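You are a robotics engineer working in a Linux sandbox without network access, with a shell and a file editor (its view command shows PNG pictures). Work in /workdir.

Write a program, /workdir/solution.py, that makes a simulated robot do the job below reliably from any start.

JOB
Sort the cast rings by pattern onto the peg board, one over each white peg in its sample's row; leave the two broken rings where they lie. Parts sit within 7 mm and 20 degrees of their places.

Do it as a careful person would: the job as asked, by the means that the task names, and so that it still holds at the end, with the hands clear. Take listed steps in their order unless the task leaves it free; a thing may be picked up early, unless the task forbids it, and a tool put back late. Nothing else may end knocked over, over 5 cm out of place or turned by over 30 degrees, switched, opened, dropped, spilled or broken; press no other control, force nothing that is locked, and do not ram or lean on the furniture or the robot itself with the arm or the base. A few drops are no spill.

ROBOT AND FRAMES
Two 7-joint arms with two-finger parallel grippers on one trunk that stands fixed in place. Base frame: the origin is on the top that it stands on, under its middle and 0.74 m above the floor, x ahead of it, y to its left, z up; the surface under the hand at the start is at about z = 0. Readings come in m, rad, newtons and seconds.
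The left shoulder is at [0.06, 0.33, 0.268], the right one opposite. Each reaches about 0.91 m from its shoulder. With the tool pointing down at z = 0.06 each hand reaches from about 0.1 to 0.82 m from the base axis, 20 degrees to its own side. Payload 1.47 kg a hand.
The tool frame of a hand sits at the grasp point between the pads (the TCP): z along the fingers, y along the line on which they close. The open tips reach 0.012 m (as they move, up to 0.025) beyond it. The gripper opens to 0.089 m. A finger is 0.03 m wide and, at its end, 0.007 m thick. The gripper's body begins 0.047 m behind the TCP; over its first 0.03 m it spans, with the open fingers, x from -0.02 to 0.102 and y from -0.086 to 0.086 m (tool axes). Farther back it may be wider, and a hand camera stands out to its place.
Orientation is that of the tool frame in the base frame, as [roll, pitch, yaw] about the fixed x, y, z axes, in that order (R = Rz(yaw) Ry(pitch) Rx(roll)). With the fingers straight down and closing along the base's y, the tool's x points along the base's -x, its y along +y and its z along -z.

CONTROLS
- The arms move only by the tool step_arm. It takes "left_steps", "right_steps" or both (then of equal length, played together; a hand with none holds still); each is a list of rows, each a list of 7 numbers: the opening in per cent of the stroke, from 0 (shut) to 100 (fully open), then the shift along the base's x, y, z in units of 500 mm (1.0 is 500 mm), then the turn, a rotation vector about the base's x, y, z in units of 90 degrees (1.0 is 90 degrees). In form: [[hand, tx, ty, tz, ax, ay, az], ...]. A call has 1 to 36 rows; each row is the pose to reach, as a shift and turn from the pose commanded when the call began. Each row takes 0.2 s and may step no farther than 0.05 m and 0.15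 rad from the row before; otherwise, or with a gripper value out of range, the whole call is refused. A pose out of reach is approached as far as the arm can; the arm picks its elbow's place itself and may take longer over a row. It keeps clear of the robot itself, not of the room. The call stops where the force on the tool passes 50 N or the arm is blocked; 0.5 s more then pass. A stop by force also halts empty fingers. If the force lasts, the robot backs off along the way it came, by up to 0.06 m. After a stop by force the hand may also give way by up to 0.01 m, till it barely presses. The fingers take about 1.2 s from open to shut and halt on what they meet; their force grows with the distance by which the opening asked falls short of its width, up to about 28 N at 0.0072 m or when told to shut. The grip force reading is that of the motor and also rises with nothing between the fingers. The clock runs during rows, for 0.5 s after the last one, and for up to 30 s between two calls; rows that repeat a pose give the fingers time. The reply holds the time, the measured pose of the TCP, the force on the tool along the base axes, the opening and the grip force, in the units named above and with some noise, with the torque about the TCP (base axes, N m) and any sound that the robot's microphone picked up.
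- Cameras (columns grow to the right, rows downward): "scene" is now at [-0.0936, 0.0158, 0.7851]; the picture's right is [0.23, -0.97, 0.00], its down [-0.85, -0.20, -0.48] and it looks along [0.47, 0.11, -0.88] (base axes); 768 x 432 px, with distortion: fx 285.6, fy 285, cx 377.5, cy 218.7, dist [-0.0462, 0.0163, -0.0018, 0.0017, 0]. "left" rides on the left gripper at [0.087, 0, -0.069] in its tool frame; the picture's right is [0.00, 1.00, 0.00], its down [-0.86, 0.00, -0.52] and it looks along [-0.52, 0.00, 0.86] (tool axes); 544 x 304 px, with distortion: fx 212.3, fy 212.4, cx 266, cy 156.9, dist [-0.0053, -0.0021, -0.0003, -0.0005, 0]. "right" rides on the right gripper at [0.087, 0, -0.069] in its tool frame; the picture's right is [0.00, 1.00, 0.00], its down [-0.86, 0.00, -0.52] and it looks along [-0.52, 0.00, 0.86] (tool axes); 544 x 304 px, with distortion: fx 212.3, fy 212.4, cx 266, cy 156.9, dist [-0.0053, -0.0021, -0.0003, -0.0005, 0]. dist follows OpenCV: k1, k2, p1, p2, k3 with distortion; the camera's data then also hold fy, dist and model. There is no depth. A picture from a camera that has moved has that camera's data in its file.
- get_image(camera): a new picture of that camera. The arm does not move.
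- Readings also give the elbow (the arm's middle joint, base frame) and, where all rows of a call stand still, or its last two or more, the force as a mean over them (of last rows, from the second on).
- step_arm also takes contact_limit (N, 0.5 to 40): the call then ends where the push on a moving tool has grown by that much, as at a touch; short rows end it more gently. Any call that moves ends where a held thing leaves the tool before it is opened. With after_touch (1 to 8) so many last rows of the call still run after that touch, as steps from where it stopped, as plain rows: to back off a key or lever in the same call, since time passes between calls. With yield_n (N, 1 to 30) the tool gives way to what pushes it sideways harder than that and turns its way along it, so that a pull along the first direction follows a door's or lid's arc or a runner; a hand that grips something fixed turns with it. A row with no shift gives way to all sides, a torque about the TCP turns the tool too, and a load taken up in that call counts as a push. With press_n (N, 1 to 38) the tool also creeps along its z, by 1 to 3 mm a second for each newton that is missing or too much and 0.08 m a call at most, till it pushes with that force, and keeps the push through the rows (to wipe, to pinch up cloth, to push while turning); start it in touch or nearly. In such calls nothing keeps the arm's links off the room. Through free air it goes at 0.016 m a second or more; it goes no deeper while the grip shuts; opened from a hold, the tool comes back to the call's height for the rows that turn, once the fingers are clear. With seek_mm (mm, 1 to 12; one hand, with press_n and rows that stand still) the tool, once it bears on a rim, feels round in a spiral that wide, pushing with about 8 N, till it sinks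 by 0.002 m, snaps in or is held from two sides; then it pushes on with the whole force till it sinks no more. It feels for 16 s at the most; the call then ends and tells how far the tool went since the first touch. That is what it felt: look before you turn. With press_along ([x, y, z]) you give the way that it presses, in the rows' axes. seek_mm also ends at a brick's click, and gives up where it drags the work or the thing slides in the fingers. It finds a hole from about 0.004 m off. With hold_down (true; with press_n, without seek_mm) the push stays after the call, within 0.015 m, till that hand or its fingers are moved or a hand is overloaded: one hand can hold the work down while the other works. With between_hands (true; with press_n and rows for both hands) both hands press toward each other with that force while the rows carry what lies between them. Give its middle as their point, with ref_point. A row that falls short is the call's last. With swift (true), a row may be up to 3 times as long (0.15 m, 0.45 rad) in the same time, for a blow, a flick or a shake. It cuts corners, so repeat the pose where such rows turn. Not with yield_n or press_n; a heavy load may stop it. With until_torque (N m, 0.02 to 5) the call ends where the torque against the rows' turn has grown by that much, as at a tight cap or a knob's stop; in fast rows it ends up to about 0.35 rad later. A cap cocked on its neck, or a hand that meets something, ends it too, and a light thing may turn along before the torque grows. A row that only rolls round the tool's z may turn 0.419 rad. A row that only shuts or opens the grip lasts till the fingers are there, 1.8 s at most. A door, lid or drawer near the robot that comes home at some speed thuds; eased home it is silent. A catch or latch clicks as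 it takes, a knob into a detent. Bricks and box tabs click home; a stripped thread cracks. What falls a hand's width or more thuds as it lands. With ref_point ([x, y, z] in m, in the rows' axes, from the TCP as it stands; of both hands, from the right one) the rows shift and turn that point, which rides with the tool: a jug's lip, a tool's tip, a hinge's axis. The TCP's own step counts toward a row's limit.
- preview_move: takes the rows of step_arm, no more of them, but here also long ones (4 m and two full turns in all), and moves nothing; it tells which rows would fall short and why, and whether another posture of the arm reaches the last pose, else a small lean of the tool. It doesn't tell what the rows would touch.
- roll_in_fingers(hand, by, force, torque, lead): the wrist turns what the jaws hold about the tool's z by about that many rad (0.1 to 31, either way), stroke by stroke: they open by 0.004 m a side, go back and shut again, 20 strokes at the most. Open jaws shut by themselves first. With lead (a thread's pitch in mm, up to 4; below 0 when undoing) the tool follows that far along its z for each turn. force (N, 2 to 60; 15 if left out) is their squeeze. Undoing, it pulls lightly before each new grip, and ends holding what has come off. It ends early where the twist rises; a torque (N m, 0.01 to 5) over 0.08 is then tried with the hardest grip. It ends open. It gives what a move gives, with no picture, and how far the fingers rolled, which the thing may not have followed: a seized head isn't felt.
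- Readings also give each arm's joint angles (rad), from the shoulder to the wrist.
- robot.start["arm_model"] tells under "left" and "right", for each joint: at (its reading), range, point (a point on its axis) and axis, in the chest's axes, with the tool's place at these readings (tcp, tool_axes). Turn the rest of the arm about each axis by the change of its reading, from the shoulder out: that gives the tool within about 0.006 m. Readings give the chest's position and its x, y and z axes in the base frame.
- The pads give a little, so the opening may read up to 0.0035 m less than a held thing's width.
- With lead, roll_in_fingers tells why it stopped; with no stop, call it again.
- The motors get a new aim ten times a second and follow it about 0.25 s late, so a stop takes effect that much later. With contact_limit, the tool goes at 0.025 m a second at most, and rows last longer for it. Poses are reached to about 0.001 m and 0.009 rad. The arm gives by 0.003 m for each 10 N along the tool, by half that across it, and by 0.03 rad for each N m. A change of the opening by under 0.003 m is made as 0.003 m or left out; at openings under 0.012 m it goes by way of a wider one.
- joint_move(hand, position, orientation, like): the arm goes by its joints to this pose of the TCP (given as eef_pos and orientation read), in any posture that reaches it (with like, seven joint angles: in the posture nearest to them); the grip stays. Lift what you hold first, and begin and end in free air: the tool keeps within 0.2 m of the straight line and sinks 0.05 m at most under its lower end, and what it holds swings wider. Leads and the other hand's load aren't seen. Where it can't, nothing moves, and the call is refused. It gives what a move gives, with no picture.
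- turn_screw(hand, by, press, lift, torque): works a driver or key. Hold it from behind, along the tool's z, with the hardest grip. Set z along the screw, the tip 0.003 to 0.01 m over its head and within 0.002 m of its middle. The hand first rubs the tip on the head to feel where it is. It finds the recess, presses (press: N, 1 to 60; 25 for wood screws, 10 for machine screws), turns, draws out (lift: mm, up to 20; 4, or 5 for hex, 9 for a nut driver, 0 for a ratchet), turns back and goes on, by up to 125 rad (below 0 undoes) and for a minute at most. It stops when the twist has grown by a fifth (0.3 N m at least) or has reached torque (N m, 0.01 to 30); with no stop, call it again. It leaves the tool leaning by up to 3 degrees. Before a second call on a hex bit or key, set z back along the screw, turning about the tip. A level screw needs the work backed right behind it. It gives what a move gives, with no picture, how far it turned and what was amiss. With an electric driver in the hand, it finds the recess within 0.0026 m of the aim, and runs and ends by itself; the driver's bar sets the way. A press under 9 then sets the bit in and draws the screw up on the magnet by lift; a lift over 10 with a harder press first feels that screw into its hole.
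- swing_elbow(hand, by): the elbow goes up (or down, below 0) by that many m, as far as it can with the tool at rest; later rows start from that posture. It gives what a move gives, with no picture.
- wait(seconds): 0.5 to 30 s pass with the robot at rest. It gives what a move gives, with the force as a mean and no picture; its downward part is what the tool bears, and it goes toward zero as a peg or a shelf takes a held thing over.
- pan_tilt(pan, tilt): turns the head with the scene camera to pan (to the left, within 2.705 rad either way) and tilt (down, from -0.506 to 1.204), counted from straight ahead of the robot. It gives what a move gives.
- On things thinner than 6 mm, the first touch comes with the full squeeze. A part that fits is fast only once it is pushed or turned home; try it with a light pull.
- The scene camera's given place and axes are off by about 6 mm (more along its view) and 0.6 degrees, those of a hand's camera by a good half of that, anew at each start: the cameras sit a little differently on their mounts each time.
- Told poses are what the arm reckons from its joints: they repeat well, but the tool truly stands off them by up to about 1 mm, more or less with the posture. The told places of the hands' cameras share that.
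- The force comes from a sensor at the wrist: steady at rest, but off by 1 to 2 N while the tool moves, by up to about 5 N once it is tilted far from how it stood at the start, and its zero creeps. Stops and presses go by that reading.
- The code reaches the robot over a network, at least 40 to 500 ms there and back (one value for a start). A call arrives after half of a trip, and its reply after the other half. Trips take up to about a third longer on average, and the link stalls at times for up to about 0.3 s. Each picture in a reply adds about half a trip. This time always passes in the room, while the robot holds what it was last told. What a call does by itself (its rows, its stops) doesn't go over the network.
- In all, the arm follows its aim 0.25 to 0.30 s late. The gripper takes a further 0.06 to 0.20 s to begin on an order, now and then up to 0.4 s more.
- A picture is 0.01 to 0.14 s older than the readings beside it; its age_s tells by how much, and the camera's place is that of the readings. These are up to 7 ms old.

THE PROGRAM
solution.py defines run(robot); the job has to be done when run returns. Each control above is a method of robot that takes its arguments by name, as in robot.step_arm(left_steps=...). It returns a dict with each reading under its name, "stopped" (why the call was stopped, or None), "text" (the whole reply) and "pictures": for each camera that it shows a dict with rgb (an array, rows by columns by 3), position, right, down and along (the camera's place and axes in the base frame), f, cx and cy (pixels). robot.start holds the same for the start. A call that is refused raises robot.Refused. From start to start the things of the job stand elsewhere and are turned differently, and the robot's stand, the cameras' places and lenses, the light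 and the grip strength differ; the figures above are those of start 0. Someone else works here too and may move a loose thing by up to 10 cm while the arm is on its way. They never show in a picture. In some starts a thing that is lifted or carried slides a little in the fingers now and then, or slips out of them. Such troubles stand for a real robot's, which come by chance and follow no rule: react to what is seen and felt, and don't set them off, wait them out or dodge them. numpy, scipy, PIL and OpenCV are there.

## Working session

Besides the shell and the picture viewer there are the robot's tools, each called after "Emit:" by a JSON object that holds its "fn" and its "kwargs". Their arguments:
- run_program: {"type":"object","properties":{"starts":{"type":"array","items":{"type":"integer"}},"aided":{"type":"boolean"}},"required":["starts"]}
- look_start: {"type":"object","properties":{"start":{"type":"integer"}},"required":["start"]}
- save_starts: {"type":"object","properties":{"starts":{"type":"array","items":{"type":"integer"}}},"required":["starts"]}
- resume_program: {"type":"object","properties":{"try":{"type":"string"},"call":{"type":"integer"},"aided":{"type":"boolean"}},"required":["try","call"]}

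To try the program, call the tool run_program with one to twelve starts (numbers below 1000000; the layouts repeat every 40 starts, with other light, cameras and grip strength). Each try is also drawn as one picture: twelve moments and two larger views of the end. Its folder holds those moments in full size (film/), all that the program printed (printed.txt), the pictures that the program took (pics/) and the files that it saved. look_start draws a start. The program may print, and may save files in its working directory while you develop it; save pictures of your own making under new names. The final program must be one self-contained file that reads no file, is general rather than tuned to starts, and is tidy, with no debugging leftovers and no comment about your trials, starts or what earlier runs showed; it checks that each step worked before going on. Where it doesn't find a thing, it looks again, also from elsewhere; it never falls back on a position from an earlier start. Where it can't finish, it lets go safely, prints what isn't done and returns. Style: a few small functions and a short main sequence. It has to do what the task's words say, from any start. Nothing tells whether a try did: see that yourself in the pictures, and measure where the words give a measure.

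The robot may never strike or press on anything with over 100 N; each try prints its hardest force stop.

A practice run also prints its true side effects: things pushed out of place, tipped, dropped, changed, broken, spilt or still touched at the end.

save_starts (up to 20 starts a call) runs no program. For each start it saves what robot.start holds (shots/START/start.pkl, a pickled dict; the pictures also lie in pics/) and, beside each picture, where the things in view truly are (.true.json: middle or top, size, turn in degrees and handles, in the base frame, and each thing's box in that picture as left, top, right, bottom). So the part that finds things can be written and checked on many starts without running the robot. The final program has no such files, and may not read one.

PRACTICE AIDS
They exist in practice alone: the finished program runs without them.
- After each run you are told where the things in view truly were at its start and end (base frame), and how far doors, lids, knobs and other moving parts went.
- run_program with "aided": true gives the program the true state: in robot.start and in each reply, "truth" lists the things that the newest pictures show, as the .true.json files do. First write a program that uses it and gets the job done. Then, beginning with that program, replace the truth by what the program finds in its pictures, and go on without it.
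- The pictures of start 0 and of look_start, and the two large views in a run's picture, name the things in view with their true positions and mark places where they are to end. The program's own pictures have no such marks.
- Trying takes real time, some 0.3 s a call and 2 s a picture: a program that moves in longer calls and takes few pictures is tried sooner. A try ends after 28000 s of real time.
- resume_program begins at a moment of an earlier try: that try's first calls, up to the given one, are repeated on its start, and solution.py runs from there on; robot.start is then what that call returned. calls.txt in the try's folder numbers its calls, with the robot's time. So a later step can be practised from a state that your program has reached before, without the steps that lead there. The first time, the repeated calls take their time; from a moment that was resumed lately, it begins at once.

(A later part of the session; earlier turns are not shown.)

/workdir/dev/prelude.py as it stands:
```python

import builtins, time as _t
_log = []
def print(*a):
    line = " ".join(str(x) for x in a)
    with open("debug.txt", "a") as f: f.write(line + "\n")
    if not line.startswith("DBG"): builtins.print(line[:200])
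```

```bash
cd /workdir; wc -l src/*.py; cat src/60_job.py; cat dev/final.sh dev/build.sh
```

```text
   82 src/10_head.py
  259 src/20_view.py
  110 src/30_rings.py
  218 src/40_arm.py
  233 src/50_world.py
  302 src/60_job.py
 1204 total
# ---------------------------------------------------------------- the job

def grasp_poses(place, headings, leans):
    """Tool poses with the fingertips at the surface beside a ring; if the hand leans, with their lower corners."""
    rotations, side = pointing(headings, leans), np.sign(leans)
    corners = (rotations @ (np.multiply.outer(side, (0.015, 0, 0)) + TIP * UP)[..., None])[..., 0]
    beyond = side * 0.002 / np.tan(2 * np.abs(leans) + 1e-6)
    height = np.multiply.outer(np.where(side, -0.0007, 0.0003), UP)
    return place + pointing(headings)[..., 0] * beyond[..., None] + height - corners, rotations


def rise(place, rotations):
    """The shift from a grasp at this place back to the height for moving on; slanted if the hand leans."""
    return max(HOVER - place[2], 0.03) * (UP - rotations[..., 2] * (1.6, 1.6, 0))


def peek(headings):
    """The shift from above a peg to where the camera sees both it and the held ring."""
    return turn(headings) @ (-0.025, 0.0215, 0)


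def workable(arm, spot, headings, leans, ring, opening):
    """Postures on arriving above a spot, and whether the hand can go down to it from there."""
    positions, rotations = grasp_poses(spot.place, headings, leans)
    back = rise(spot.place, rotations)
    postures, good = arm.feasible(positions + back, rotations)
    if spot.peg and spot is not ring:
        postures, clear = arm.feasible(positions + back + peek(headings), rotations)
        good &= clear
    for part in (0, 0.3):
        good &= arm.feasible(positions + 0.003 * UP + part * back, rotations, ring, opening)[1]
    return postures, good


def setbacks(world, ring):
    """How often something went wrong with a ring lying at this place."""
    return sum(np.linalg.norm(place - ring.place) < 0.015 for place in world.setbacks)


def plans(world, ring, targets, awkward):
    """Ways (arm, turn from the head, lean, opening, target) to carry a ring to a target, the easiest first."""
    twists, leans = np.radians(np.arange(0, 360, 15)), 0.0
    if awkward:
        x, y, _ = ring.place - world.arms_for(ring.place)[0].base
        twists = np.radians(np.arange(0, 360, 5)) + (0 if ring.place[2] else np.arctan2(y, x) - ring.head)
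        leans = 0, 0.2, -0.2, 0.4, -0.4, 0.55, -0.55, -0.8
    twists, leans = (a.ravel() for a in np.meshgrid(twists, leans))
    across = np.abs(np.sin(twists))
    askew = np.abs(np.sin(4 * twists)) + across / 4 if ring.kind == "band" else 2 * across
    tried = setbacks(world, ring)
    costs = askew + 4 * np.abs(leans) + np.random.default_rng(tried).uniform(0, tried, len(twists))
    openings = (OPEN, WIDE) if awkward and not ring.place[2] else (OPEN,)
    for opening, arm in itertools.product(openings, world.arms_for(ring.place)):
        above, good = workable(arm, ring, ring.head + twists, leans, ring, opening)
        ways = [way for way in np.argsort(costs) if good[way] and (awkward or askew[way] < 0.6)][:8]
        found = []
        for target in targets if ways else []:
            over, good = workable(arm, target, target.head + twists[ways], leans[ways], ring, LOOSE)
            distance = np.linalg.norm(target.place - ring.place)
            efforts = costs[ways] + 0.1 * np.abs(over - above[ways]).max(1) + 3 * distance
            found += [(efforts[i], ways[i], over[i], target) for i in np.flatnonzero(good)]
        for _, way, end, target in sorted(found, key=lambda plan: plan[0])[:5]:
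            if arm.route(above[way], end):
                yield arm, twists[way], leans[way], opening, target


def free_pegs(world, ring):
    """The ring as it would sit on each free peg of its row, facing the robot like the samples."""
    row, board = KINDS.index(ring.kind), world.board
    seats = [Ring(board.at(PEGS[row, col]), board.pose[2] + np.pi, ring.kind, (row, col)) for col in range(5)]
    return [seat for seat in seats
            if all(np.linalg.norm(other.place - seat.place) > 0.03 for other in world.rings if other is not ring)]


def open_ground(world, ring):
    """The ring as it would lie at nearby places with room all round."""
    spots = lattice(np.arange(0.12, 0.5, 0.03), np.arange(-0.36, 0.37, 0.03), 0).reshape(-1, 3)
    roomy = (world.gaps(spots + 0.04 * UP, world.arms[0], ring) > 0.036) & (world.board.outside(spots) > 0.04)
    roomy &= cdist(spots, [arm.base for arm in world.arms]).min(1) > 0.24
    roomy &= np.linalg.norm(spots - ring.place, axis=1) > 0.04
    spots = spots[roomy][np.argsort(np.linalg.norm(spots[roomy] - ring.place, axis=1))]
    return [Ring(spot, ring.head + twist, ring.kind, moves=ring.moves + 1)
            for spot in spots[:12] for twist in (0, 0.7, -0.7)]


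def last_look(view, ring, lean):
    """See that a ring still lies at its place, and give the shift to where it shows best."""
    score, pose = climb(functools.partial(likeness, [view], ring.kind), ring.pose(), (0.0007, 0.0007, 0, 0))
    rim = rim_template(ring.kind)[0] @ turn(-ring.head) + ring.place
    bare = view.sample(view.green(), rim).mean()
    print("DBG last look", round(score, 2), (pose[:2] - ring.place[:2]) * 1000, round(bare, 2))
    if bare > 0.85 or lean <= 0 and score < 0.55:       # a lowered camera sees the ring nearly edge-on
        raise Trouble("the ring is no longer where it was")
    return (pose[:3] - ring.place) * (score > 0.85)


def take(arm, ring, twist, lean, opening):
    """Pick a ring up."""
    position, rotation = grasp_poses(ring.place, ring.head + twist, lean)
    back = rise(ring.place, rotation)
    view = arm.look((position + back, rotation))
    print("DBG take", arm.side, ring.kind, ring.place, round(np.degrees(twist)), lean, opening)
    arm.world.rings.remove(ring)
    if ring.kind != STRAY and not ring.place[2]:
        position += last_look(view, ring, lean)
    if opening != arm.opening:
        arm.grip(opening)
    arm.slide(position + 0.4 * back)
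    empty = arm.load() if ring.place[2] else None
    if arm.slide(position, touch=3) and arm.measured[2] > position[2] + 0.002:
        raise Trouble("something is under the fingers")
    arm.grip(SHUT)
    print("DBG width", arm.width)
    if not arm.holding():
        raise Trouble("the fingers missed the ring")
    if ring.place[2]:
        arm.slide(position + 0.15 * back)
        print("DBG load", arm.load() - empty)
        if arm.load() > empty + 3:
            raise Trouble("the fingers have hold of the board")
    arm.slide(position + back)
    if not arm.holding():
        raise Trouble("the ring slipped out")


def confirm_peg(arm, target, twist):
    """See from above it that a peg and its neighbours stand where they are expected."""
    position, rotation = grasp_poses(target.place, target.head + twist, 0.0)
    view = arm.look((position + rise(target.place, rotation) + peek(target.head + twist), rotation))
    marks, pegs = peg_marks(view, arm.world.board), arm.world.board.at(PEGS, 0.0085)
    nearest = sorted(marks, key=lambda peg: np.linalg.norm(pegs[peg] - target.place))[:3]
    shifts = [least_squares(lambda xy: view.project(pegs[peg] + (*xy, 0)) - marks[peg], np.zeros(2)).x
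              for peg in nearest]
    print("DBG aim", target.peg, nearest, np.ravel(shifts) * 1000, "w", arm.width)
    if not shifts or np.linalg.norm(np.median(shifts, 0)) > 0.005:
        raise Trouble("the peg is not where it was")


def lower(arm, position):
    """Take the held ring down; where it touches early, try a little to each side. Gives the height that is left."""
    for attempt, nudge in enumerate(((0, 0), (1, 0), (-1, 0), (0, 1), (0, -1), (0, 0))):
        goal = position + 0.0013 * np.append(nudge, 0)
        if attempt:
            arm.slide(np.append(goal[:2], arm.measured[2] + 0.004))
        if not arm.holding() or not arm.slide(goal, touch=3) or arm.measured[2] < position[2] + 0.004:
            break
    return arm.measured[2] - position[2]


def tip_over(arm, ring):
    """Push over a ring that stands on its edge between the open fingers."""
    arm.slide(arm.position + 0.013 * UP)
    arm.slide(arm.position + 0.026 * arm.rotation[:, 1], touch=3)
    ring.place = ring.place + 0.015 * arm.rotation[:, 1] * (1, 1, 0)


def put(arm, target, twist, lean):
    """Carry the held ring to its target, lower it, let go and rise."""
    place = target.place
    if target.peg:
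        if arm.width < EDGE_ON:
            raise Trouble("the ring has turned in the fingers")
        confirm_peg(arm, target, twist)
        place = Board(arm.world.board.pose + arm.offset).at(PEGS[target.peg])
    position, rotation = grasp_poses(place, target.head + twist, lean)
    back = rise(place, rotation)
    (arm.slide if target.peg else arm.travel)(position + back, rotation)
    left = lower(arm, position)
    print("DBG put", target.kind, (arm.measured - position) * 1000)
    if not arm.holding():
        raise Trouble("the ring slipped out")
    if left > 0.014:
        arm.slide(position + back)
        raise Trouble("the ring met something on its way down")
    on_edge = arm.width < EDGE_ON
    arm.grip(LOOSE)
    if on_edge:
        tip_over(arm, target)
    arm.slide(arm.position + back)
    arm.grip(OPEN)
    arm.world.rings.append(target)


def carry(world, ring, targets, awkward=False):
    """Move a ring to one of the targets and return that one; None if there is no way."""
    for arm, twist, lean, opening, target in plans(world, ring, targets, awkward):
        try:
            take(arm, ring, twist, lean, opening)
        except NoWay:
            continue
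        try:
            put(arm, target, twist, lean)
        except Trouble:
            if arm.holding():
                put(arm, Ring(ring.place, ring.head), twist, lean)
            raise
        return target
    return None


def check_pegs(world, rings):
    """See that these rings sit on their pegs; forget those that do not."""
    known = len(world.rings)
    while rings:
        views = look_at(world, rings[0].place + 0.006 * UP, 0.16)
        shown = [ring for ring in rings if ring is rings[0] or views and views[0].covers(ring.place[None], 0.42)[0]]
        for ring in shown if views else []:
            share = loop_share(views[0], ring.place + square(0.003, 0.001).reshape(-1, 3), ring.kind).max()
            print("DBG seated", ring.peg, round(share, 2))
            if share < 0.7:
                world.rings.remove(ring)
        rings = [ring for ring in rings if ring not in shown]
    if len(world.rings) < known:
        raise Trouble("a ring is not on its peg")


def sort_ring(world, ring):
    """Bring a ring to a peg of its row or, where it is awkward to take, first to open ground."""
    plain = ring.kind != STRAY and not ring.place[2] and setbacks(world, ring) < 2
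    placed = plain and carry(world, ring, free_pegs(world, ring))
    if placed:
        return check_pegs(world, [placed])
    moved = carry(world, ring, open_ground(world, ring), awkward=True)
    if not moved:
        raise NoWay("no hand gets at the ring")
    identify(world, moved)
    if moved not in world.rings:
        raise Trouble("the ring is not where it was set down")
    allot(world)


def withdraw(arm):
    """Set down whatever is still held, open the fingers and lift them clear."""
    if arm.holding():
        arm.slide(arm.position * (1, 1, 0) + TIP * UP, touch=3)
    if arm.opening != OPEN:
        arm.grip(OPEN)
    way, short = rise(np.zeros(3), arm.rotation), HOVER + TIP - arm.position[2]
    if short > 0.008:
        with contextlib.suppress(Trouble):
            arm.slide(arm.position + way * short / way[2])


def recover(world):
    """After a mishap: clear the hand, measure the board anew and look for what has gone astray."""
    busy = max(world.arms, key=lambda arm: np.linalg.norm(arm.position - arm.rest[0]))
    origin = busy.position * (1, 1, 0)
    withdraw(busy)
    arm, views = refind_board(world)
    world.rings = [ring for ring in world.rings if ring.peg or not ring.place[2]]
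    for place in find_strays(views, arm.bare_views, world.board, world.bare_board, world.rings):
        note_stray(world, place)
    take_stock(world, origin, views.values())


def next_ring(world):
    """The loose ring to try next: those on the board first, then row by row, and those that gave trouble last."""
    bother = {ring: setbacks(world, ring) + max(ring.moves - 1, 0)
              for ring in world.rings if ring.kind in WHOLE and not ring.peg}
    return min((ring for ring in bother if bother[ring] < 4), default=None,
               key=lambda ring: (not ring.place[2], bother[ring], WHOLE.index(ring.kind)))


def sort_all(world):
    """Find the rings, sort them one by one, and end with a look at all the pegs."""
    astray = 0                                          # mishaps since the place was last in order
    for _ in range(80):
        ring = None
        try:
            if world.scene_error is None:
                prepare(world)
                views = [view for arm in world.arms for view in arm.bare_views.values()]
                take_stock(world, world.board.at((0, 0)), views)
            elif astray:
                recover(world)
            ring = next_ring(world)
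            if ring is None:
                return check_pegs(world, [ring for ring in world.rings if ring.peg])
            astray = 0
            sort_ring(world, ring)
        except Trouble as trouble:
            if astray >= 3:
                raise
            print(f"Looking again: {trouble}.")
            world.setbacks += [ring.place] if ring else []
            astray += not (ring in world.rings and isinstance(trouble, NoWay))


def run(robot):
    np.set_printoptions(precision=4, suppress=True, linewidth=200) # DBG
    world = World(robot)
    try:
        sort_all(world)
    except (Trouble, robot.Refused) as trouble:
        print(f"Stopped: {trouble}.")
    for arm in world.arms if world.room else []:
        with contextlib.suppress(Trouble):
            withdraw(arm)
            arm.travel(*arm.rest)
    for kind in KINDS:
        done = sum(ring.kind == kind and ring.peg is not None for ring in world.rings)
        print(f"{kind}: {done} of 5 rings on their pegs" + ("" if done == 5 else " - not done"))
#!/bin/bash
cd /workdir; cat src/*.py | grep -v "DBG" > solution.py; python -c "import ast;ast.parse(open('solution.py').read())"; wc -l solution.py
#!/bin/bash
cd /workdir; cat src/*.py dev/prelude.py "$@" > solution.py; python -c "import ast;ast.parse(open('solution.py').read())"
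```

```bash
cd /workdir; cat src/10_head.py src/40_arm.py src/50_world.py
```

```text
"""Sort the cast rings by pattern onto the peg board.

The scene camera finds the board and the room; the hand cameras, calibrated on the pegs, find the rings
and tell their patterns. Each whole ring is then carried to a peg of its row and seen to sit there.

Lengths are in metres and angles in radians, in the base frame, unless a name says mm.
A tool pose is (position, rotation matrix); its heading is where the camera side points.
"""
import contextlib
import functools
import itertools
from dataclasses import dataclass

import cv2
import numpy as np
from scipy import ndimage
from scipy.linalg import block_diag
from scipy.optimize import least_squares, linear_sum_assignment
from scipy.sparse.csgraph import dijkstra
from scipy.spatial.distance import cdist
from scipy.spatial.transform import Rotation

UP = np.array([0.0, 0.0, 1.0])

# The board, in its own axes: x away from the robot, y towards the samples.
KINDS = ("band", "signet", "ribbed", "oval")        # its rows from far to near, as on the card
STRAY = "stray"                                     # a ring that has fallen so that its pattern cannot be told
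WHOLE = KINDS + (STRAY,)
PEGS = np.array([[(0.048 * (1.5 - row), 0.043 * (2 - col)) for col in range(5)] for row in range(4)])
SAMPLES = PEGS[:, 0] + (0, 0.045)
BOARD_MIDDLE, BOARD_HALF = np.array([0, 0.042]), np.array([0.101, 0.153])
BOARD_TOP, PEG_HEIGHT, PEG_RADIUS = 0.014, 0.018, 0.007

RING_RADIUS = 0.0135
EDGE_ON = 0.017                                     # a ring held at a smaller opening stands on its edge
HOVER = 0.047                                       # height of the fingertips over the top between moves

# The hand, in tool axes.
TIP = 0.025                                         # reach of the nearly shut fingers
CAMERA = np.array([0.087, 0.0, -0.069])
WIDE, OPEN, LOOSE, SHUT = 100, 40, 33, 0            # openings in per cent


class Trouble(Exception):
    """A step did not work out."""


class NoWay(Trouble):
    """The hand cannot be brought to a pose."""


def turn(angle):
    return Rotation.from_rotvec(np.multiply.outer(angle, UP)).as_matrix()


def wrap(angle):
    return (angle + np.pi) % (2 * np.pi) - np.pi


def pointing(heading, lean=0.0):
    """The tool pointing down; a positive lean lowers the camera side."""
    heading, lean = np.broadcast_arrays(heading, lean)
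    return Rotation.from_euler("xyz", np.stack([np.full(lean.shape, np.pi), lean, heading], -1)).as_matrix()


def grid(*values):
    return np.array(list(itertools.product(*values)))


def lattice(xs, ys, z):
    x, y = np.meshgrid(xs, ys, indexing="ij")
    return np.stack([x, y, np.full(x.shape, z)], -1)


def square(reach, step):
    return lattice(*[np.arange(-reach, reach + step / 2, step)] * 2, 0)


def disc(radius):
    return cv2.getStructuringElement(cv2.MORPH_ELLIPSE, (2 * radius + 1,) * 2)


# ---------------------------------------------------------------- the arms

# Rods (link, from, to, radius) that wrap the right arm standing upright, measured from its shoulder.
ARM_RODS = (
    (0, (0, 0, 0), (0, 0.09, 0), 0.055),
    (1, (0, 0.09, 0), (0, 0.09, 0.08), 0.055), (1, (0, 0.09, 0.08), (0, 0, 0.18), 0.055),
    (2, (0, 0, 0.2), (0.052, 0, 0.293), 0.07), (2, (0.052, 0, 0.293), (0.052, -0.06, 0.293), 0.076),
    (3, (0.052, -0.06, 0.293), (-0.025, -0.06, 0.35), 0.07), (3, (-0.025, -0.06, 0.35), (-0.025, 0, 0.44), 0.065),
    (4, (-0.025, 0, 0.44), (-0.025, 0, 0.52), 0.056), (4, (-0.025, 0, 0.52), (-0.025, -0.055, 0.635), 0.05),
    (5, (-0.025, 0, 0.635), (-0.101, 0, 0.635), 0.055), (5, (-0.101, 0, 0.635), (-0.101, 0, 0.73), 0.052))
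# Rods (from, to, radius) that wrap the half open hand, in tool axes; mirrored in y.
HAND_RODS = (
    ((0.011, 0.0215, 0.021), (-0.011, 0.0215, 0.021), 0.005), ((0.01, 0.0215, 0.013), (0.01, 0.025, -0.02), 0.007),
    ((-0.01, 0.0215, 0.013), (-0.01, 0.025, -0.02), 0.007), ((0.004, 0.0275, 0.011), (-0.004, 0.0275, 0.011), 0.005),
    ((0, 0.025, 0.006), (0, 0.027, -0.01), 0.008), ((0, 0.033, -0.028), (0, 0.06, -0.06), 0.023),
    ((0, 0.025, -0.075), (0, 0.02, -0.1), 0.034), ((0, 0, -0.11), (0, 0, -0.15), 0.048),
    ((-0.045, 0.018, -0.1), (-0.045, 0.018, -0.15), 0.016),
    ((0.092, 0, -0.077), (0.092, 0, -0.077), 0.028), ((0.092, 0, -0.077), (0.03, 0, -0.14), 0.018))


def hand_beads(opening):
    """Spheres that wrap the hand, in tool axes."""
    half = np.vstack([beads(*rod) for rod in HAND_RODS])
    half[:, 1:3] += np.outer(np.clip(half[:, 2] / 0.04 + 1.5, 0, 1), (0.028, -0.012)) * (opening - OPEN) / (WIDE - OPEN)
    return np.vstack([half, half * (1, -1, 1, 1)])


class Arm:
    """One arm with its elbow kept up: kinematics, clearance and moves."""

    def __init__(self, robot, side, world):
        self.robot, self.side, self.world = robot, side, world
        self.mirror = -1 if side == "left" else 1
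        self.mount = np.zeros(6)                    # the error of its camera's given place
        self.offset = np.zeros(3)                   # by how much it sees the board off the common estimate
        self.opening, self.bare_views = WIDE, {}
        model = robot.start["arm_model"][side]
        self.limits = np.array(model["range"])
        self.pivots = np.array(model["point"]) + robot.start["chest position"]
        self.axles = np.array(model["axis"]) / np.linalg.norm(model["axis"], axis=1, keepdims=True)
        turns, shifts = (m[0] for m in self.links(-np.array([model["at"]])))
        self.pivots = np.einsum("lij,lj->li", turns, self.pivots) + shifts
        self.axles = np.einsum("lij,lj->li", turns, self.axles)
        self.tcp = turns[6] @ (np.array(model["tcp"]) + robot.start["chest position"]) + shifts[6]
        self.tool = turns[6] @ np.array(model["tool_axes"]).T
        self.base = self.pivots[0] * (1, 1, 0)
        flip = np.array([1, self.mirror, 1])
        rods = [(link, beads(self.pivots[0] + a * flip, self.pivots[0] + b * flip, r)) for link, a, b, r in ARM_RODS]
        self.bead_link = np.concatenate([[link] * len(b) for link, b in rods] + [[6] * len(hand_beads(OPEN))])
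        hands = {opening: hand_beads(opening) @ block_diag(self.tool.T, 1) for opening in (LOOSE, OPEN, WIDE)}
        self.beads = {key: np.vstack([b for _, b in rods] + [hand + (*self.tcp, 0)]) for key, hand in hands.items()}
        self.rest = self.base + (0.32, 0, 0.2), pointing(self.mirror * -2.0)
        self.rest_posture = self.solve(self.rest[0][None], self.rest[1][None])[0][0]
        self.note(robot.start, settled=False)

    def links(self, postures):
        """Each link's turn and shift away from the upright posture."""
        rotation, shift, turns, shifts = np.eye(3), np.zeros(3), [], []
        for pivot, axle, angles in zip(self.pivots, self.axles, postures.T):
            step = Rotation.from_rotvec(angles[:, None] * axle).as_matrix()
            shift = shift + (rotation @ (pivot - step @ pivot)[..., None])[..., 0]
            rotation = rotation @ step
            turns.append(rotation)
            shifts.append(shift)
        return np.stack(turns, 1), np.stack(shifts, 1)

    def pose_of(self, posture):
        turns, shifts = self.links(posture[None])
        return turns[0, 6] @ self.tcp + shifts[0, 6], turns[0, 6] @ self.tool

    def solve(self, positions, rotations):
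        """Postures for these tool poses, and which of them are in reach."""
        wrist = positions - 0.2 * rotations[:, :, 2] - self.base
        bearing = np.arctan2(wrist[:, 1], wrist[:, 0])
        postures = np.tile([0, 0, 0, 2.4, 0, 0.8, 0], (len(positions), 1))
        postures[:, 0] = self.mirror * bearing
        postures[:, 6] = self.mirror * wrap(bearing - np.arctan2(rotations[:, 1, 0], rotations[:, 0, 0]))
        moving = [0, 1, 3, 4, 5, 6]
        for k in range(11):
            if k == 5 and self.side == "left":          # a shoulder that leans back tucks its elbow in, off the wall
                postures[:, 2] = np.clip(-postures[:, 1], 0, 0.4)
            turns, shifts = self.links(postures)
            tcp = turns[:, 6] @ self.tcp + shifts[:, 6]
            twist = Rotation.from_matrix(rotations @ (turns[:, 6] @ self.tool).transpose(0, 2, 1)).as_rotvec()
            error = np.hstack([positions - tcp, twist])
            axles = np.einsum("nlij,lj->nli", turns, self.axles)
            levers = tcp[:, None] - np.einsum("nlij,lj->nli", turns, self.pivots) - shifts
            slopes = np.concatenate([np.cross(axles, levers), axles], 2)[:, moving]
            damped = slopes @ slopes.transpose(0, 2, 1) + 1e-6 * np.eye(6)
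            step = np.linalg.solve(damped, slopes @ error[..., None])[..., 0]
            postures[:, moving] += step / np.maximum(1, np.abs(step).max(1, keepdims=True) / 0.5)
        postures[:, 6] = wrap(postures[:, 6])
        within = ((postures > self.limits[:, 0] + 0.08) & (postures < self.limits[:, 1] - 0.08)).all(1)
        return postures, within & (np.abs(error).max(1) < 1e-3) & (postures[:, 5] > 0.2)

    def spheres(self, postures, opening=OPEN):
        """The middles, in each posture, and the radii of the spheres that wrap the arm."""
        turns, shifts = (m[:, self.bead_link] for m in self.links(postures))
        return np.einsum("nbij,bj->nbi", turns, self.beads[opening][:, :3]) + shifts, self.beads[opening][:, 3]

    def clearance(self, postures, ring=None, opening=OPEN):
        """The least gap, in each posture, to the room, the robot itself and the rings."""
        middles, radii = self.spheres(postures, opening)
        outer, inner = self.bead_link >= 5, self.bead_link <= 1
        gaps = self.world.gaps(middles[:, ~inner], self, ring) - radii[~inner]
        walls = self.world.room.gaps(middles[:, inner]) - radii[inner]
        spans = np.linalg.norm(middles[:, outer, None] - middles[:, None, inner], axis=3)
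        own = spans - radii[outer, None] - radii[inner]
        return np.min([gaps.min(1), walls.min(1), own.min((1, 2)) - 0.015], 0)

    def feasible(self, positions, rotations, ring=None, opening=OPEN):
        postures, good = self.solve(positions, rotations)
        if good.any():
            good[good] = self.clearance(postures[good], ring, opening) > 0
        return postures, good

    def route(self, start, goal):
        """The shortest chain of clear straight joint moves between two postures, or None."""
        hubs = [(self.base + turn(self.mirror * a) @ (0.32, 0, 0.13), pointing(self.mirror * a)) for a in (0, 0.5, 1)]
        spots = hubs + [(p + shift, r) for p, r in map(self.pose_of, (start, goal))
                        for shift in (0.02 * UP, 0.07 * UP, (hubs[1][0] - p) / 2)]
        stops, good = self.solve(*map(np.array, zip(*spots)))
        stops = [start, goal] + [np.append(stop[:6], end[6]) for stop in stops[good] for end in (start, goal)]
        lengths = cdist(stops, stops, "chebyshev") + cdist(np.array(stops)[:, :6], np.array(stops)[:, :6]) + 0.5
        least, clear = min(0.009, *self.clearance(np.array([start, goal]))) - 0.003, set()
        while True:
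            before, chain = dijkstra(lengths, indices=1, return_predecessors=True)[1], [0]
            while chain[-1] > 1 or len(chain) == 1:
                chain.append(before[chain[-1]])
            if chain[-1] < 0:
                return None
            for a, b in set(zip(chain, chain[1:])) - clear:
                way = np.linspace(stops[a], stops[b], int(np.abs(stops[b] - stops[a]).max() / 0.03) + 3)
                if self.clearance(way).min() <= least:
                    lengths[a, b] = lengths[b, a] = np.inf
                    break
                clear.add((a, b))
            else:
                return [stops[i] for i in chain[1:]]

    def note(self, reply, settled=True):
        self.measured = np.array(reply[f"{self.side}_eef_pos"])
        self.posture = np.array(reply[f"{self.side}_joint angles"])
        self.width = reply[f"{self.side}_grip_width"]
        if not settled:
            self.position = self.measured
            self.rotation = Rotation.from_euler("xyz", reply[f"{self.side}_orientation"]).as_matrix()

    def swing(self, posture, pose=None, splits=1):
        """One straight joint move; in halves where the robot refuses it whole."""
        position, rotation = pose or self.pose_of(posture)
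        try:
            reply = self.robot.joint_move(hand=self.side, position=position.tolist(), like=posture.tolist(),
                                          orientation=Rotation.from_matrix(rotation).as_euler("xyz").tolist())
        except self.robot.Refused as refusal:
            print("DBG refused", self.side, self.posture, posture, position, refusal)
            if not splits:
                raise NoWay(f"a move was refused: {refusal}") from None
            self.swing((self.posture + posture) / 2, None, splits - 1)
            return self.swing(posture, pose, splits - 1)
        self.position, self.rotation = position, rotation
        self.note(reply, settled=not reply["stopped"])
        if np.abs(self.posture - posture).max() > 0.15: print("DBG posture off", self.posture, posture)
        if reply["stopped"]:
            print("DBG swing stop", self.measured, self.width)
            raise Trouble(reply["stopped"])

    def travel(self, position, rotation):
        """Go to a pose through free air, with the other arm at its rest."""
        other = self.world.other(self)
        if np.linalg.norm(other.position - other.rest[0]) > 0.01:
            other.travel(*other.rest)
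        if np.allclose(self.position, position) and np.allclose(self.rotation, rotation):
            return
        goal, good = self.feasible(position[None], rotation[None])
        way = self.route(self.posture, goal[0]) if good[0] else None
        if way is None:
            raise NoWay("there is no clear way")
        for posture in way[:-1]:
            self.swing(posture)
        self.swing(goal[0], (position, rotation))

    def rows(self, position, rotation, stride):
        shift = position - self.position
        twist = Rotation.from_matrix(rotation @ self.rotation.T).as_rotvec()
        count = int(np.clip(max(np.linalg.norm(shift) / stride, np.linalg.norm(twist) / 0.1), 0, 35)) + 1
        rows = [[self.opening, *shift / 0.5 * k, *twist / (np.pi / 2) * k] for k in np.linspace(0, 1, count + 1)[1:]]
        return {f"{self.side}_steps": np.array(rows).tolist()}

    def slide(self, position, rotation=None, touch=None):
        """Go straight to a pose; with touch (N), stop at a contact and tell whether there was one."""
        rotation = self.rotation if rotation is None else rotation
        guard = {"contact_limit": touch} if touch else {}
        reply = self.robot.step_arm(**self.rows(position, rotation, 0.003 if touch else 0.02), **guard)
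        self.position, self.rotation = position, rotation
        short = np.linalg.norm(reply[f"{self.side}_eef_pos"] - position) > 0.004
        self.note(reply, settled=not (reply["stopped"] or short))
        if reply["stopped"]: print("DBG stop", reply["stopped"][:90], self.measured, self.width)
        touched = bool(touch) and "force on the tool" in (reply["stopped"] or "")
        if (reply["stopped"] or short) and not touched:
            raise Trouble(reply["stopped"] or "the hand fell short")
        return touched

    def grip(self, opening):
        self.opening = opening
        self.note(self.robot.step_arm(**{f"{self.side}_steps": [[opening, 0, 0, 0, 0, 0, 0]] * 2}))

    def load(self):
        return -self.robot.wait(seconds=0.5)[f"{self.side}_wrist_force"][2]

    def holding(self):
        return self.opening == SHUT and 0.002 < self.width < 0.029

    def look(self, pose):
        self.travel(*pose)
        return View(self.robot.get_image(camera=self.side)["pictures"][self.side], self.mount)


# ---------------------------------------------------------------- the workplace

class World:
    """What is known of the room, the board and the rings, and the two arms that work there."""

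    def __init__(self, robot):
        self.robot = robot
        self.room = self.board = self.bare_board = self.scene_error = None
        self.rings, self.setbacks = [], []
        self.arms = [Arm(robot, side, self) for side in ("left", "right")]

    def gaps(self, points, arm, ring=None):
        """Distance from each point to all but this arm: at work on a ring, or else well above rings and pegs."""
        low, high = (0, BOARD_TOP) if ring else (0.02, BOARD_TOP + PEG_HEIGHT + 0.005)
        beside = self.board.outside(points) - (0.002 if ring else 0.008)
        gaps = np.min([self.room.gaps(points), points[..., 2] - low, np.maximum(beside, points[..., 2] - high)], 0)
        other = self.other(arm)
        middles, radii = other.spheres(other.rest_posture[None])
        spheres = [np.column_stack([middles[0], radii + 0.02])] + [beads(*rod) for rod in MAST]
        spheres += [np.linspace((*a.base[:2], 0.057, 0.0855), (*a.base[:2], 0.2, 0.0855), 8) for a in self.arms]
        if ring:
            margin = -0.001 if ring.place[2] else 0.001  # the hand's spheres are wider than its fingers
            spheres += [(*peg, PEG_RADIUS + margin) for peg in self.board.at(np.vstack([*PEGS, SAMPLES]), 0.011)]
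            spheres += [(*near.place + 0.007 * UP, RING_RADIUS)
                        for near in self.rings if near is not ring and not near.peg]
        spheres = np.vstack(spheres)
        nearest = (cdist(points.reshape(-1, 3), spheres[:, :3]) - spheres[:, 3]).min(1)
        return np.minimum(gaps, nearest.reshape(gaps.shape))

    def other(self, arm):
        return self.arms[arm is self.arms[0]]

    def arms_for(self, place):
        return sorted(self.arms, key=lambda arm: np.linalg.norm(arm.base - place))


def vantages(world, place, distance, sides, avoid):
    """Arms and tool poses that show a place from above, one for each side (a tangent), the handiest first."""
    scales = (1, 1.25, 0.6 if distance > 0.2 else 1.6)
    stances = (0, -0.2), (-0.3, -0.2), (-0.3, -0.5), (0.3, -0.2), (0.5, -0.15)      # lean, and tangent from the fingers
    heading, scale, lean, slant = np.array([(h, scale, *stance) for h in np.arange(0, 6.2, np.pi / 8)
                                            for scale in scales for stance in stances]).T
    rotations = pointing(heading, lean)
    for arm in world.arms_for(place):
        cost, poses = 4 * np.abs(np.log(scale)) + 2 * np.abs(lean) + np.abs(lean - slant - 0.2), []
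        if avoid is not None:
            cost += 2 * np.cos(heading - avoid) ** 2
        for side in sides:
            sight = (rotations @ (0, side, 1) + rotations[..., 0] * slant[:, None]) * (distance * scale[:, None])
            poses.append(place - sight - rotations @ CAMERA)
            postures, good = arm.feasible(poses[-1], rotations)
            good &= world.gaps(place - sight * np.linspace(0.3, 1, 8)[:, None, None], arm).min(0) > 0.008
            cost += np.where(good, 0.2 * np.abs(postures - arm.posture).max(1), np.inf)
        for best in np.argsort(cost)[:min(4, np.isfinite(cost).sum())]:
            yield arm, [(positions[best], rotations[best]) for positions in poses]


def look_at(world, place, distance, sides=(0.0,), avoid=None):
    """Pictures of a place from about this distance; none where no camera gets there."""
    for arm, poses in vantages(world, place, distance, sides, avoid):
        with contextlib.suppress(NoWay):
            return [arm.look(pose) for pose in poses]
    return []


def sight_board(world):
    """Bring the arms to rest, out of the view, and find the board roughly; also gives the scene picture."""
    for arm in world.arms:
        if world.room:
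            arm.travel(*arm.rest)
        else:
            arm.grip(OPEN)
            arm.swing(arm.rest_posture, arm.rest)
    for pan in (0.0, 0.3, -0.3):
        world.robot.pan_tilt(pan=pan, tilt=1.1)
        view = View(world.robot.get_image(camera="scene")["pictures"]["scene"], hand=False)
        board = spot_board(view)
        if board:
            return board, view
    raise Trouble("the board is not in sight")


def board_views(arm):
    """Pictures of the pegs from several sides."""
    board, views = arm.world.board, {}
    for heading, offset in itertools.product((np.pi, arm.mirror * np.pi / 2, 0), (0.06, -0.06)):
        with contextlib.suppress(NoWay):
            views[heading, offset] = arm.look((board.at((-0.02, offset), 0.13), pointing(board.pose[2] + heading)))
    return views


def prepare(world):
    """Find the board, map the room and calibrate the hand cameras on the pegs."""
    rough, scene = sight_board(world)
    scenes = [View(world.robot.start["pictures"]["scene"], hand=False), scene]
    world.board, world.room = rough, Room(scenes, rough)
    poses = []
    for arm in world.arms:
        arm.bare_views = board_views(arm)
        world.board, arm.mount = fit_board(arm.bare_views.values(), world.board, arm.mount, calibrate=True)
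        poses.append(world.board.pose)
    world.board = world.bare_board = Board(np.mean(poses, 0))
    for arm, pose in zip(world.arms, poses):
        arm.offset = pose - world.board.pose
    world.scene_error = rough.pose - world.board.pose
    print("DBG scene error", world.scene_error)
    for view in scenes:
        view.place -= world.scene_error * (1, 1, 0)
    world.room = Room(scenes, world.board)


def refind_board(world):
    """Measure the board anew and take the rings on its pegs along; gives the arm that looked, and its pictures."""
    before, least = world.board, 0.006
    world.board = Board(sight_board(world)[0].pose - world.scene_error)
    print("DBG scene board", world.board.pose)
    arm = world.arms_for(world.board.at((0, 0)))[0]
    views = board_views(arm)
    with contextlib.suppress(Trouble):
        seen, _ = fit_board(views.values(), world.board, arm.mount, calibrate=False)
        world.board, least = Board(seen.pose - arm.offset), 0.0015
    if np.abs(world.board.at(PEGS) - before.at(PEGS)).max() < least:
        world.board = before
    for ring in world.rings:
        if ring.peg:
            ring.place, ring.head = world.board.at(PEGS[ring.peg]), world.board.pose[2] + np.pi
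    return arm, views


def note_stray(world, place):
    """Aim at a ring among the pegs so that the fingers have most room; rings still in their way have to come off."""
    board, seated = world.board, [ring for ring in world.rings if ring.peg]
    heads, shifts = grid(board.pose[2] + np.radians(np.arange(0, 180, 15)), np.arange(-12, 13) / 1000).T
    aims = place * (1, 1, 0) + BOARD_TOP * UP + turn(heads)[..., 0] * shifts[:, None]

    def finger_gaps(spots):
        local = np.abs((board.at(np.reshape(spots, (-1, 2))) - aims[:, None]) @ turn(heads))[..., :2]
        return np.linalg.norm(np.maximum(np.abs(local - (0, 0.02)) - (0.015, 0.009), 0), axis=2)

    room = np.minimum(finger_gaps(PEGS).min(1) - PEG_RADIUS, finger_gaps(SAMPLES).min(1) - RING_RADIUS)
    in_way = finger_gaps([PEGS[ring.peg] for ring in seated]) < RING_RADIUS
    best = np.argmax(np.minimum(room, 0.002) - 0.05 * np.abs(shifts) - 0.0003 * in_way.sum(1))
    print("DBG stray", place, aims[best], np.degrees(heads[best]), shifts[best], room[best], in_way[best].sum())
    for ring in itertools.compress(seated, in_way[best]):
        ring.peg = None
    world.rings.append(Ring(aims[best], heads[best], STRAY))


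def identify(world, ring):
    """Compare a ring with each pattern from close by; if none fits, it stands on its edge or it is no ring."""
    views, avoid, score, first = [], None, 0, ring.place
    for _ in range(2):
        close_up = functools.partial(look_at, world, ring.place + 0.006 * UP, 0.115, avoid=avoid)
        views += close_up((-0.37, 0.37)) or close_up((0.0,)) or close_up((0.6,)) or close_up((-0.6,))
        if not views:
            break
        ring.fits = {kind: match(views, kind, ring.place) for kind in SHAPES}
        ring.kind, second = sorted(SHAPES, key=lambda kind: -ring.fits[kind][0])[:2]
        score, pose = ring.fits[ring.kind]
        print("DBG identify", ring.place, ring.kind, round(score, 2), second, round(score - ring.fits[second][0], 2), pose)
        ring.place, ring.head = pose[:3], pose[3]
        if score > 0.82 and score - ring.fits[second][0] > 0.05:
            break
        avoid = np.arctan2(views[0].axes[1, 1], views[0].axes[1, 0])
    for view in views:
        world.room.add(view)
    if score >= 0.7:
        return
    specks = [speck for view in views for speck in find_specks(view, world.board, 0.011)
              if np.linalg.norm(speck - first) < 0.02]
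    print("DBG specks", specks)
    if len(specks) >= 2 and world.setbacks:
        ring.kind, ring.fits, ring.place = STRAY, None, np.median(specks, 0)
    else:
        world.rings.remove(ring)


def allot(world):
    """Settle close calls between patterns by their numbers: five of each, and two broken rings."""
    loose, slots = [ring for ring in world.rings if ring.fits], list(KINDS) * 5 + ["broken"] * 2
    for ring in world.rings:
        if not ring.fits and ring.kind in slots:
            slots.remove(ring.kind)
    scores = np.array([[ring.fits[kind][0] for kind in slots] for ring in loose]).reshape(len(loose), len(slots))
    scores[scores < np.reshape([ring.fits[ring.kind][0] for ring in loose], (-1, 1)) - 0.06] = 0
    for i, j in zip(*linear_sum_assignment(-scores)):
        if scores[i, j]:
            if slots[j] != loose[i].kind: print("DBG allot", loose[i].place, loose[i].kind, slots[j])
            pose = loose[i].fits[slots[j]][1]
            loose[i].kind, loose[i].place, loose[i].head = slots[j], pose[:3], pose[3]


def sweep(world, origin, views):
    """These pictures and then new ones of the top, outwards from a place: first slanting ones, then steep ones."""
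    yield from views
    for reach in (1.2, 0.5):
        spots = lattice(np.arange(0.04, 0.72, 0.03), np.arange(-0.48, 0.52, 0.03), 0).reshape(-1, 3)
        spots = spots[np.argsort(np.linalg.norm(spots - origin, axis=1))]
        spots = spots[(world.board.outside(spots) > 0) & (world.gaps(spots + 0.08 * UP, world.arms[0]) > 0.01)]
        while True:
            for view in views:
                spots = spots[~view.covers(spots, reach)]
            if not len(spots):
                break
            views, spots = look_at(world, spots[0], 0.26), spots[1:]
            print("DBG sweep", reach, len(spots), len(world.rings))
            yield from views


def take_stock(world, origin, views):
    """Search until all whole rings are known, and tell what each new one is."""
    def identify_new():
        new = [ring for ring in world.rings if ring.kind is None]
        if new:
            world.room.measure()
        for ring in sorted(new, key=lambda ring: np.arctan2(ring.place[1], ring.place[0] - 0.3)):
            identify(world, ring)
        if new:
            world.room.measure()
            allot(world)

    for view in sweep(world, origin, views):
        world.room.add(view)
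        for place in find_specks(view, world.board):
            if all(np.linalg.norm((ring.place - place)[:2]) > 0.019 for ring in world.rings):
                world.rings.append(Ring(place))
        if len(world.rings) >= 22:
            identify_new()
            if sum(ring.kind in WHOLE for ring in world.rings) >= 20:
                return
    identify_new()
```

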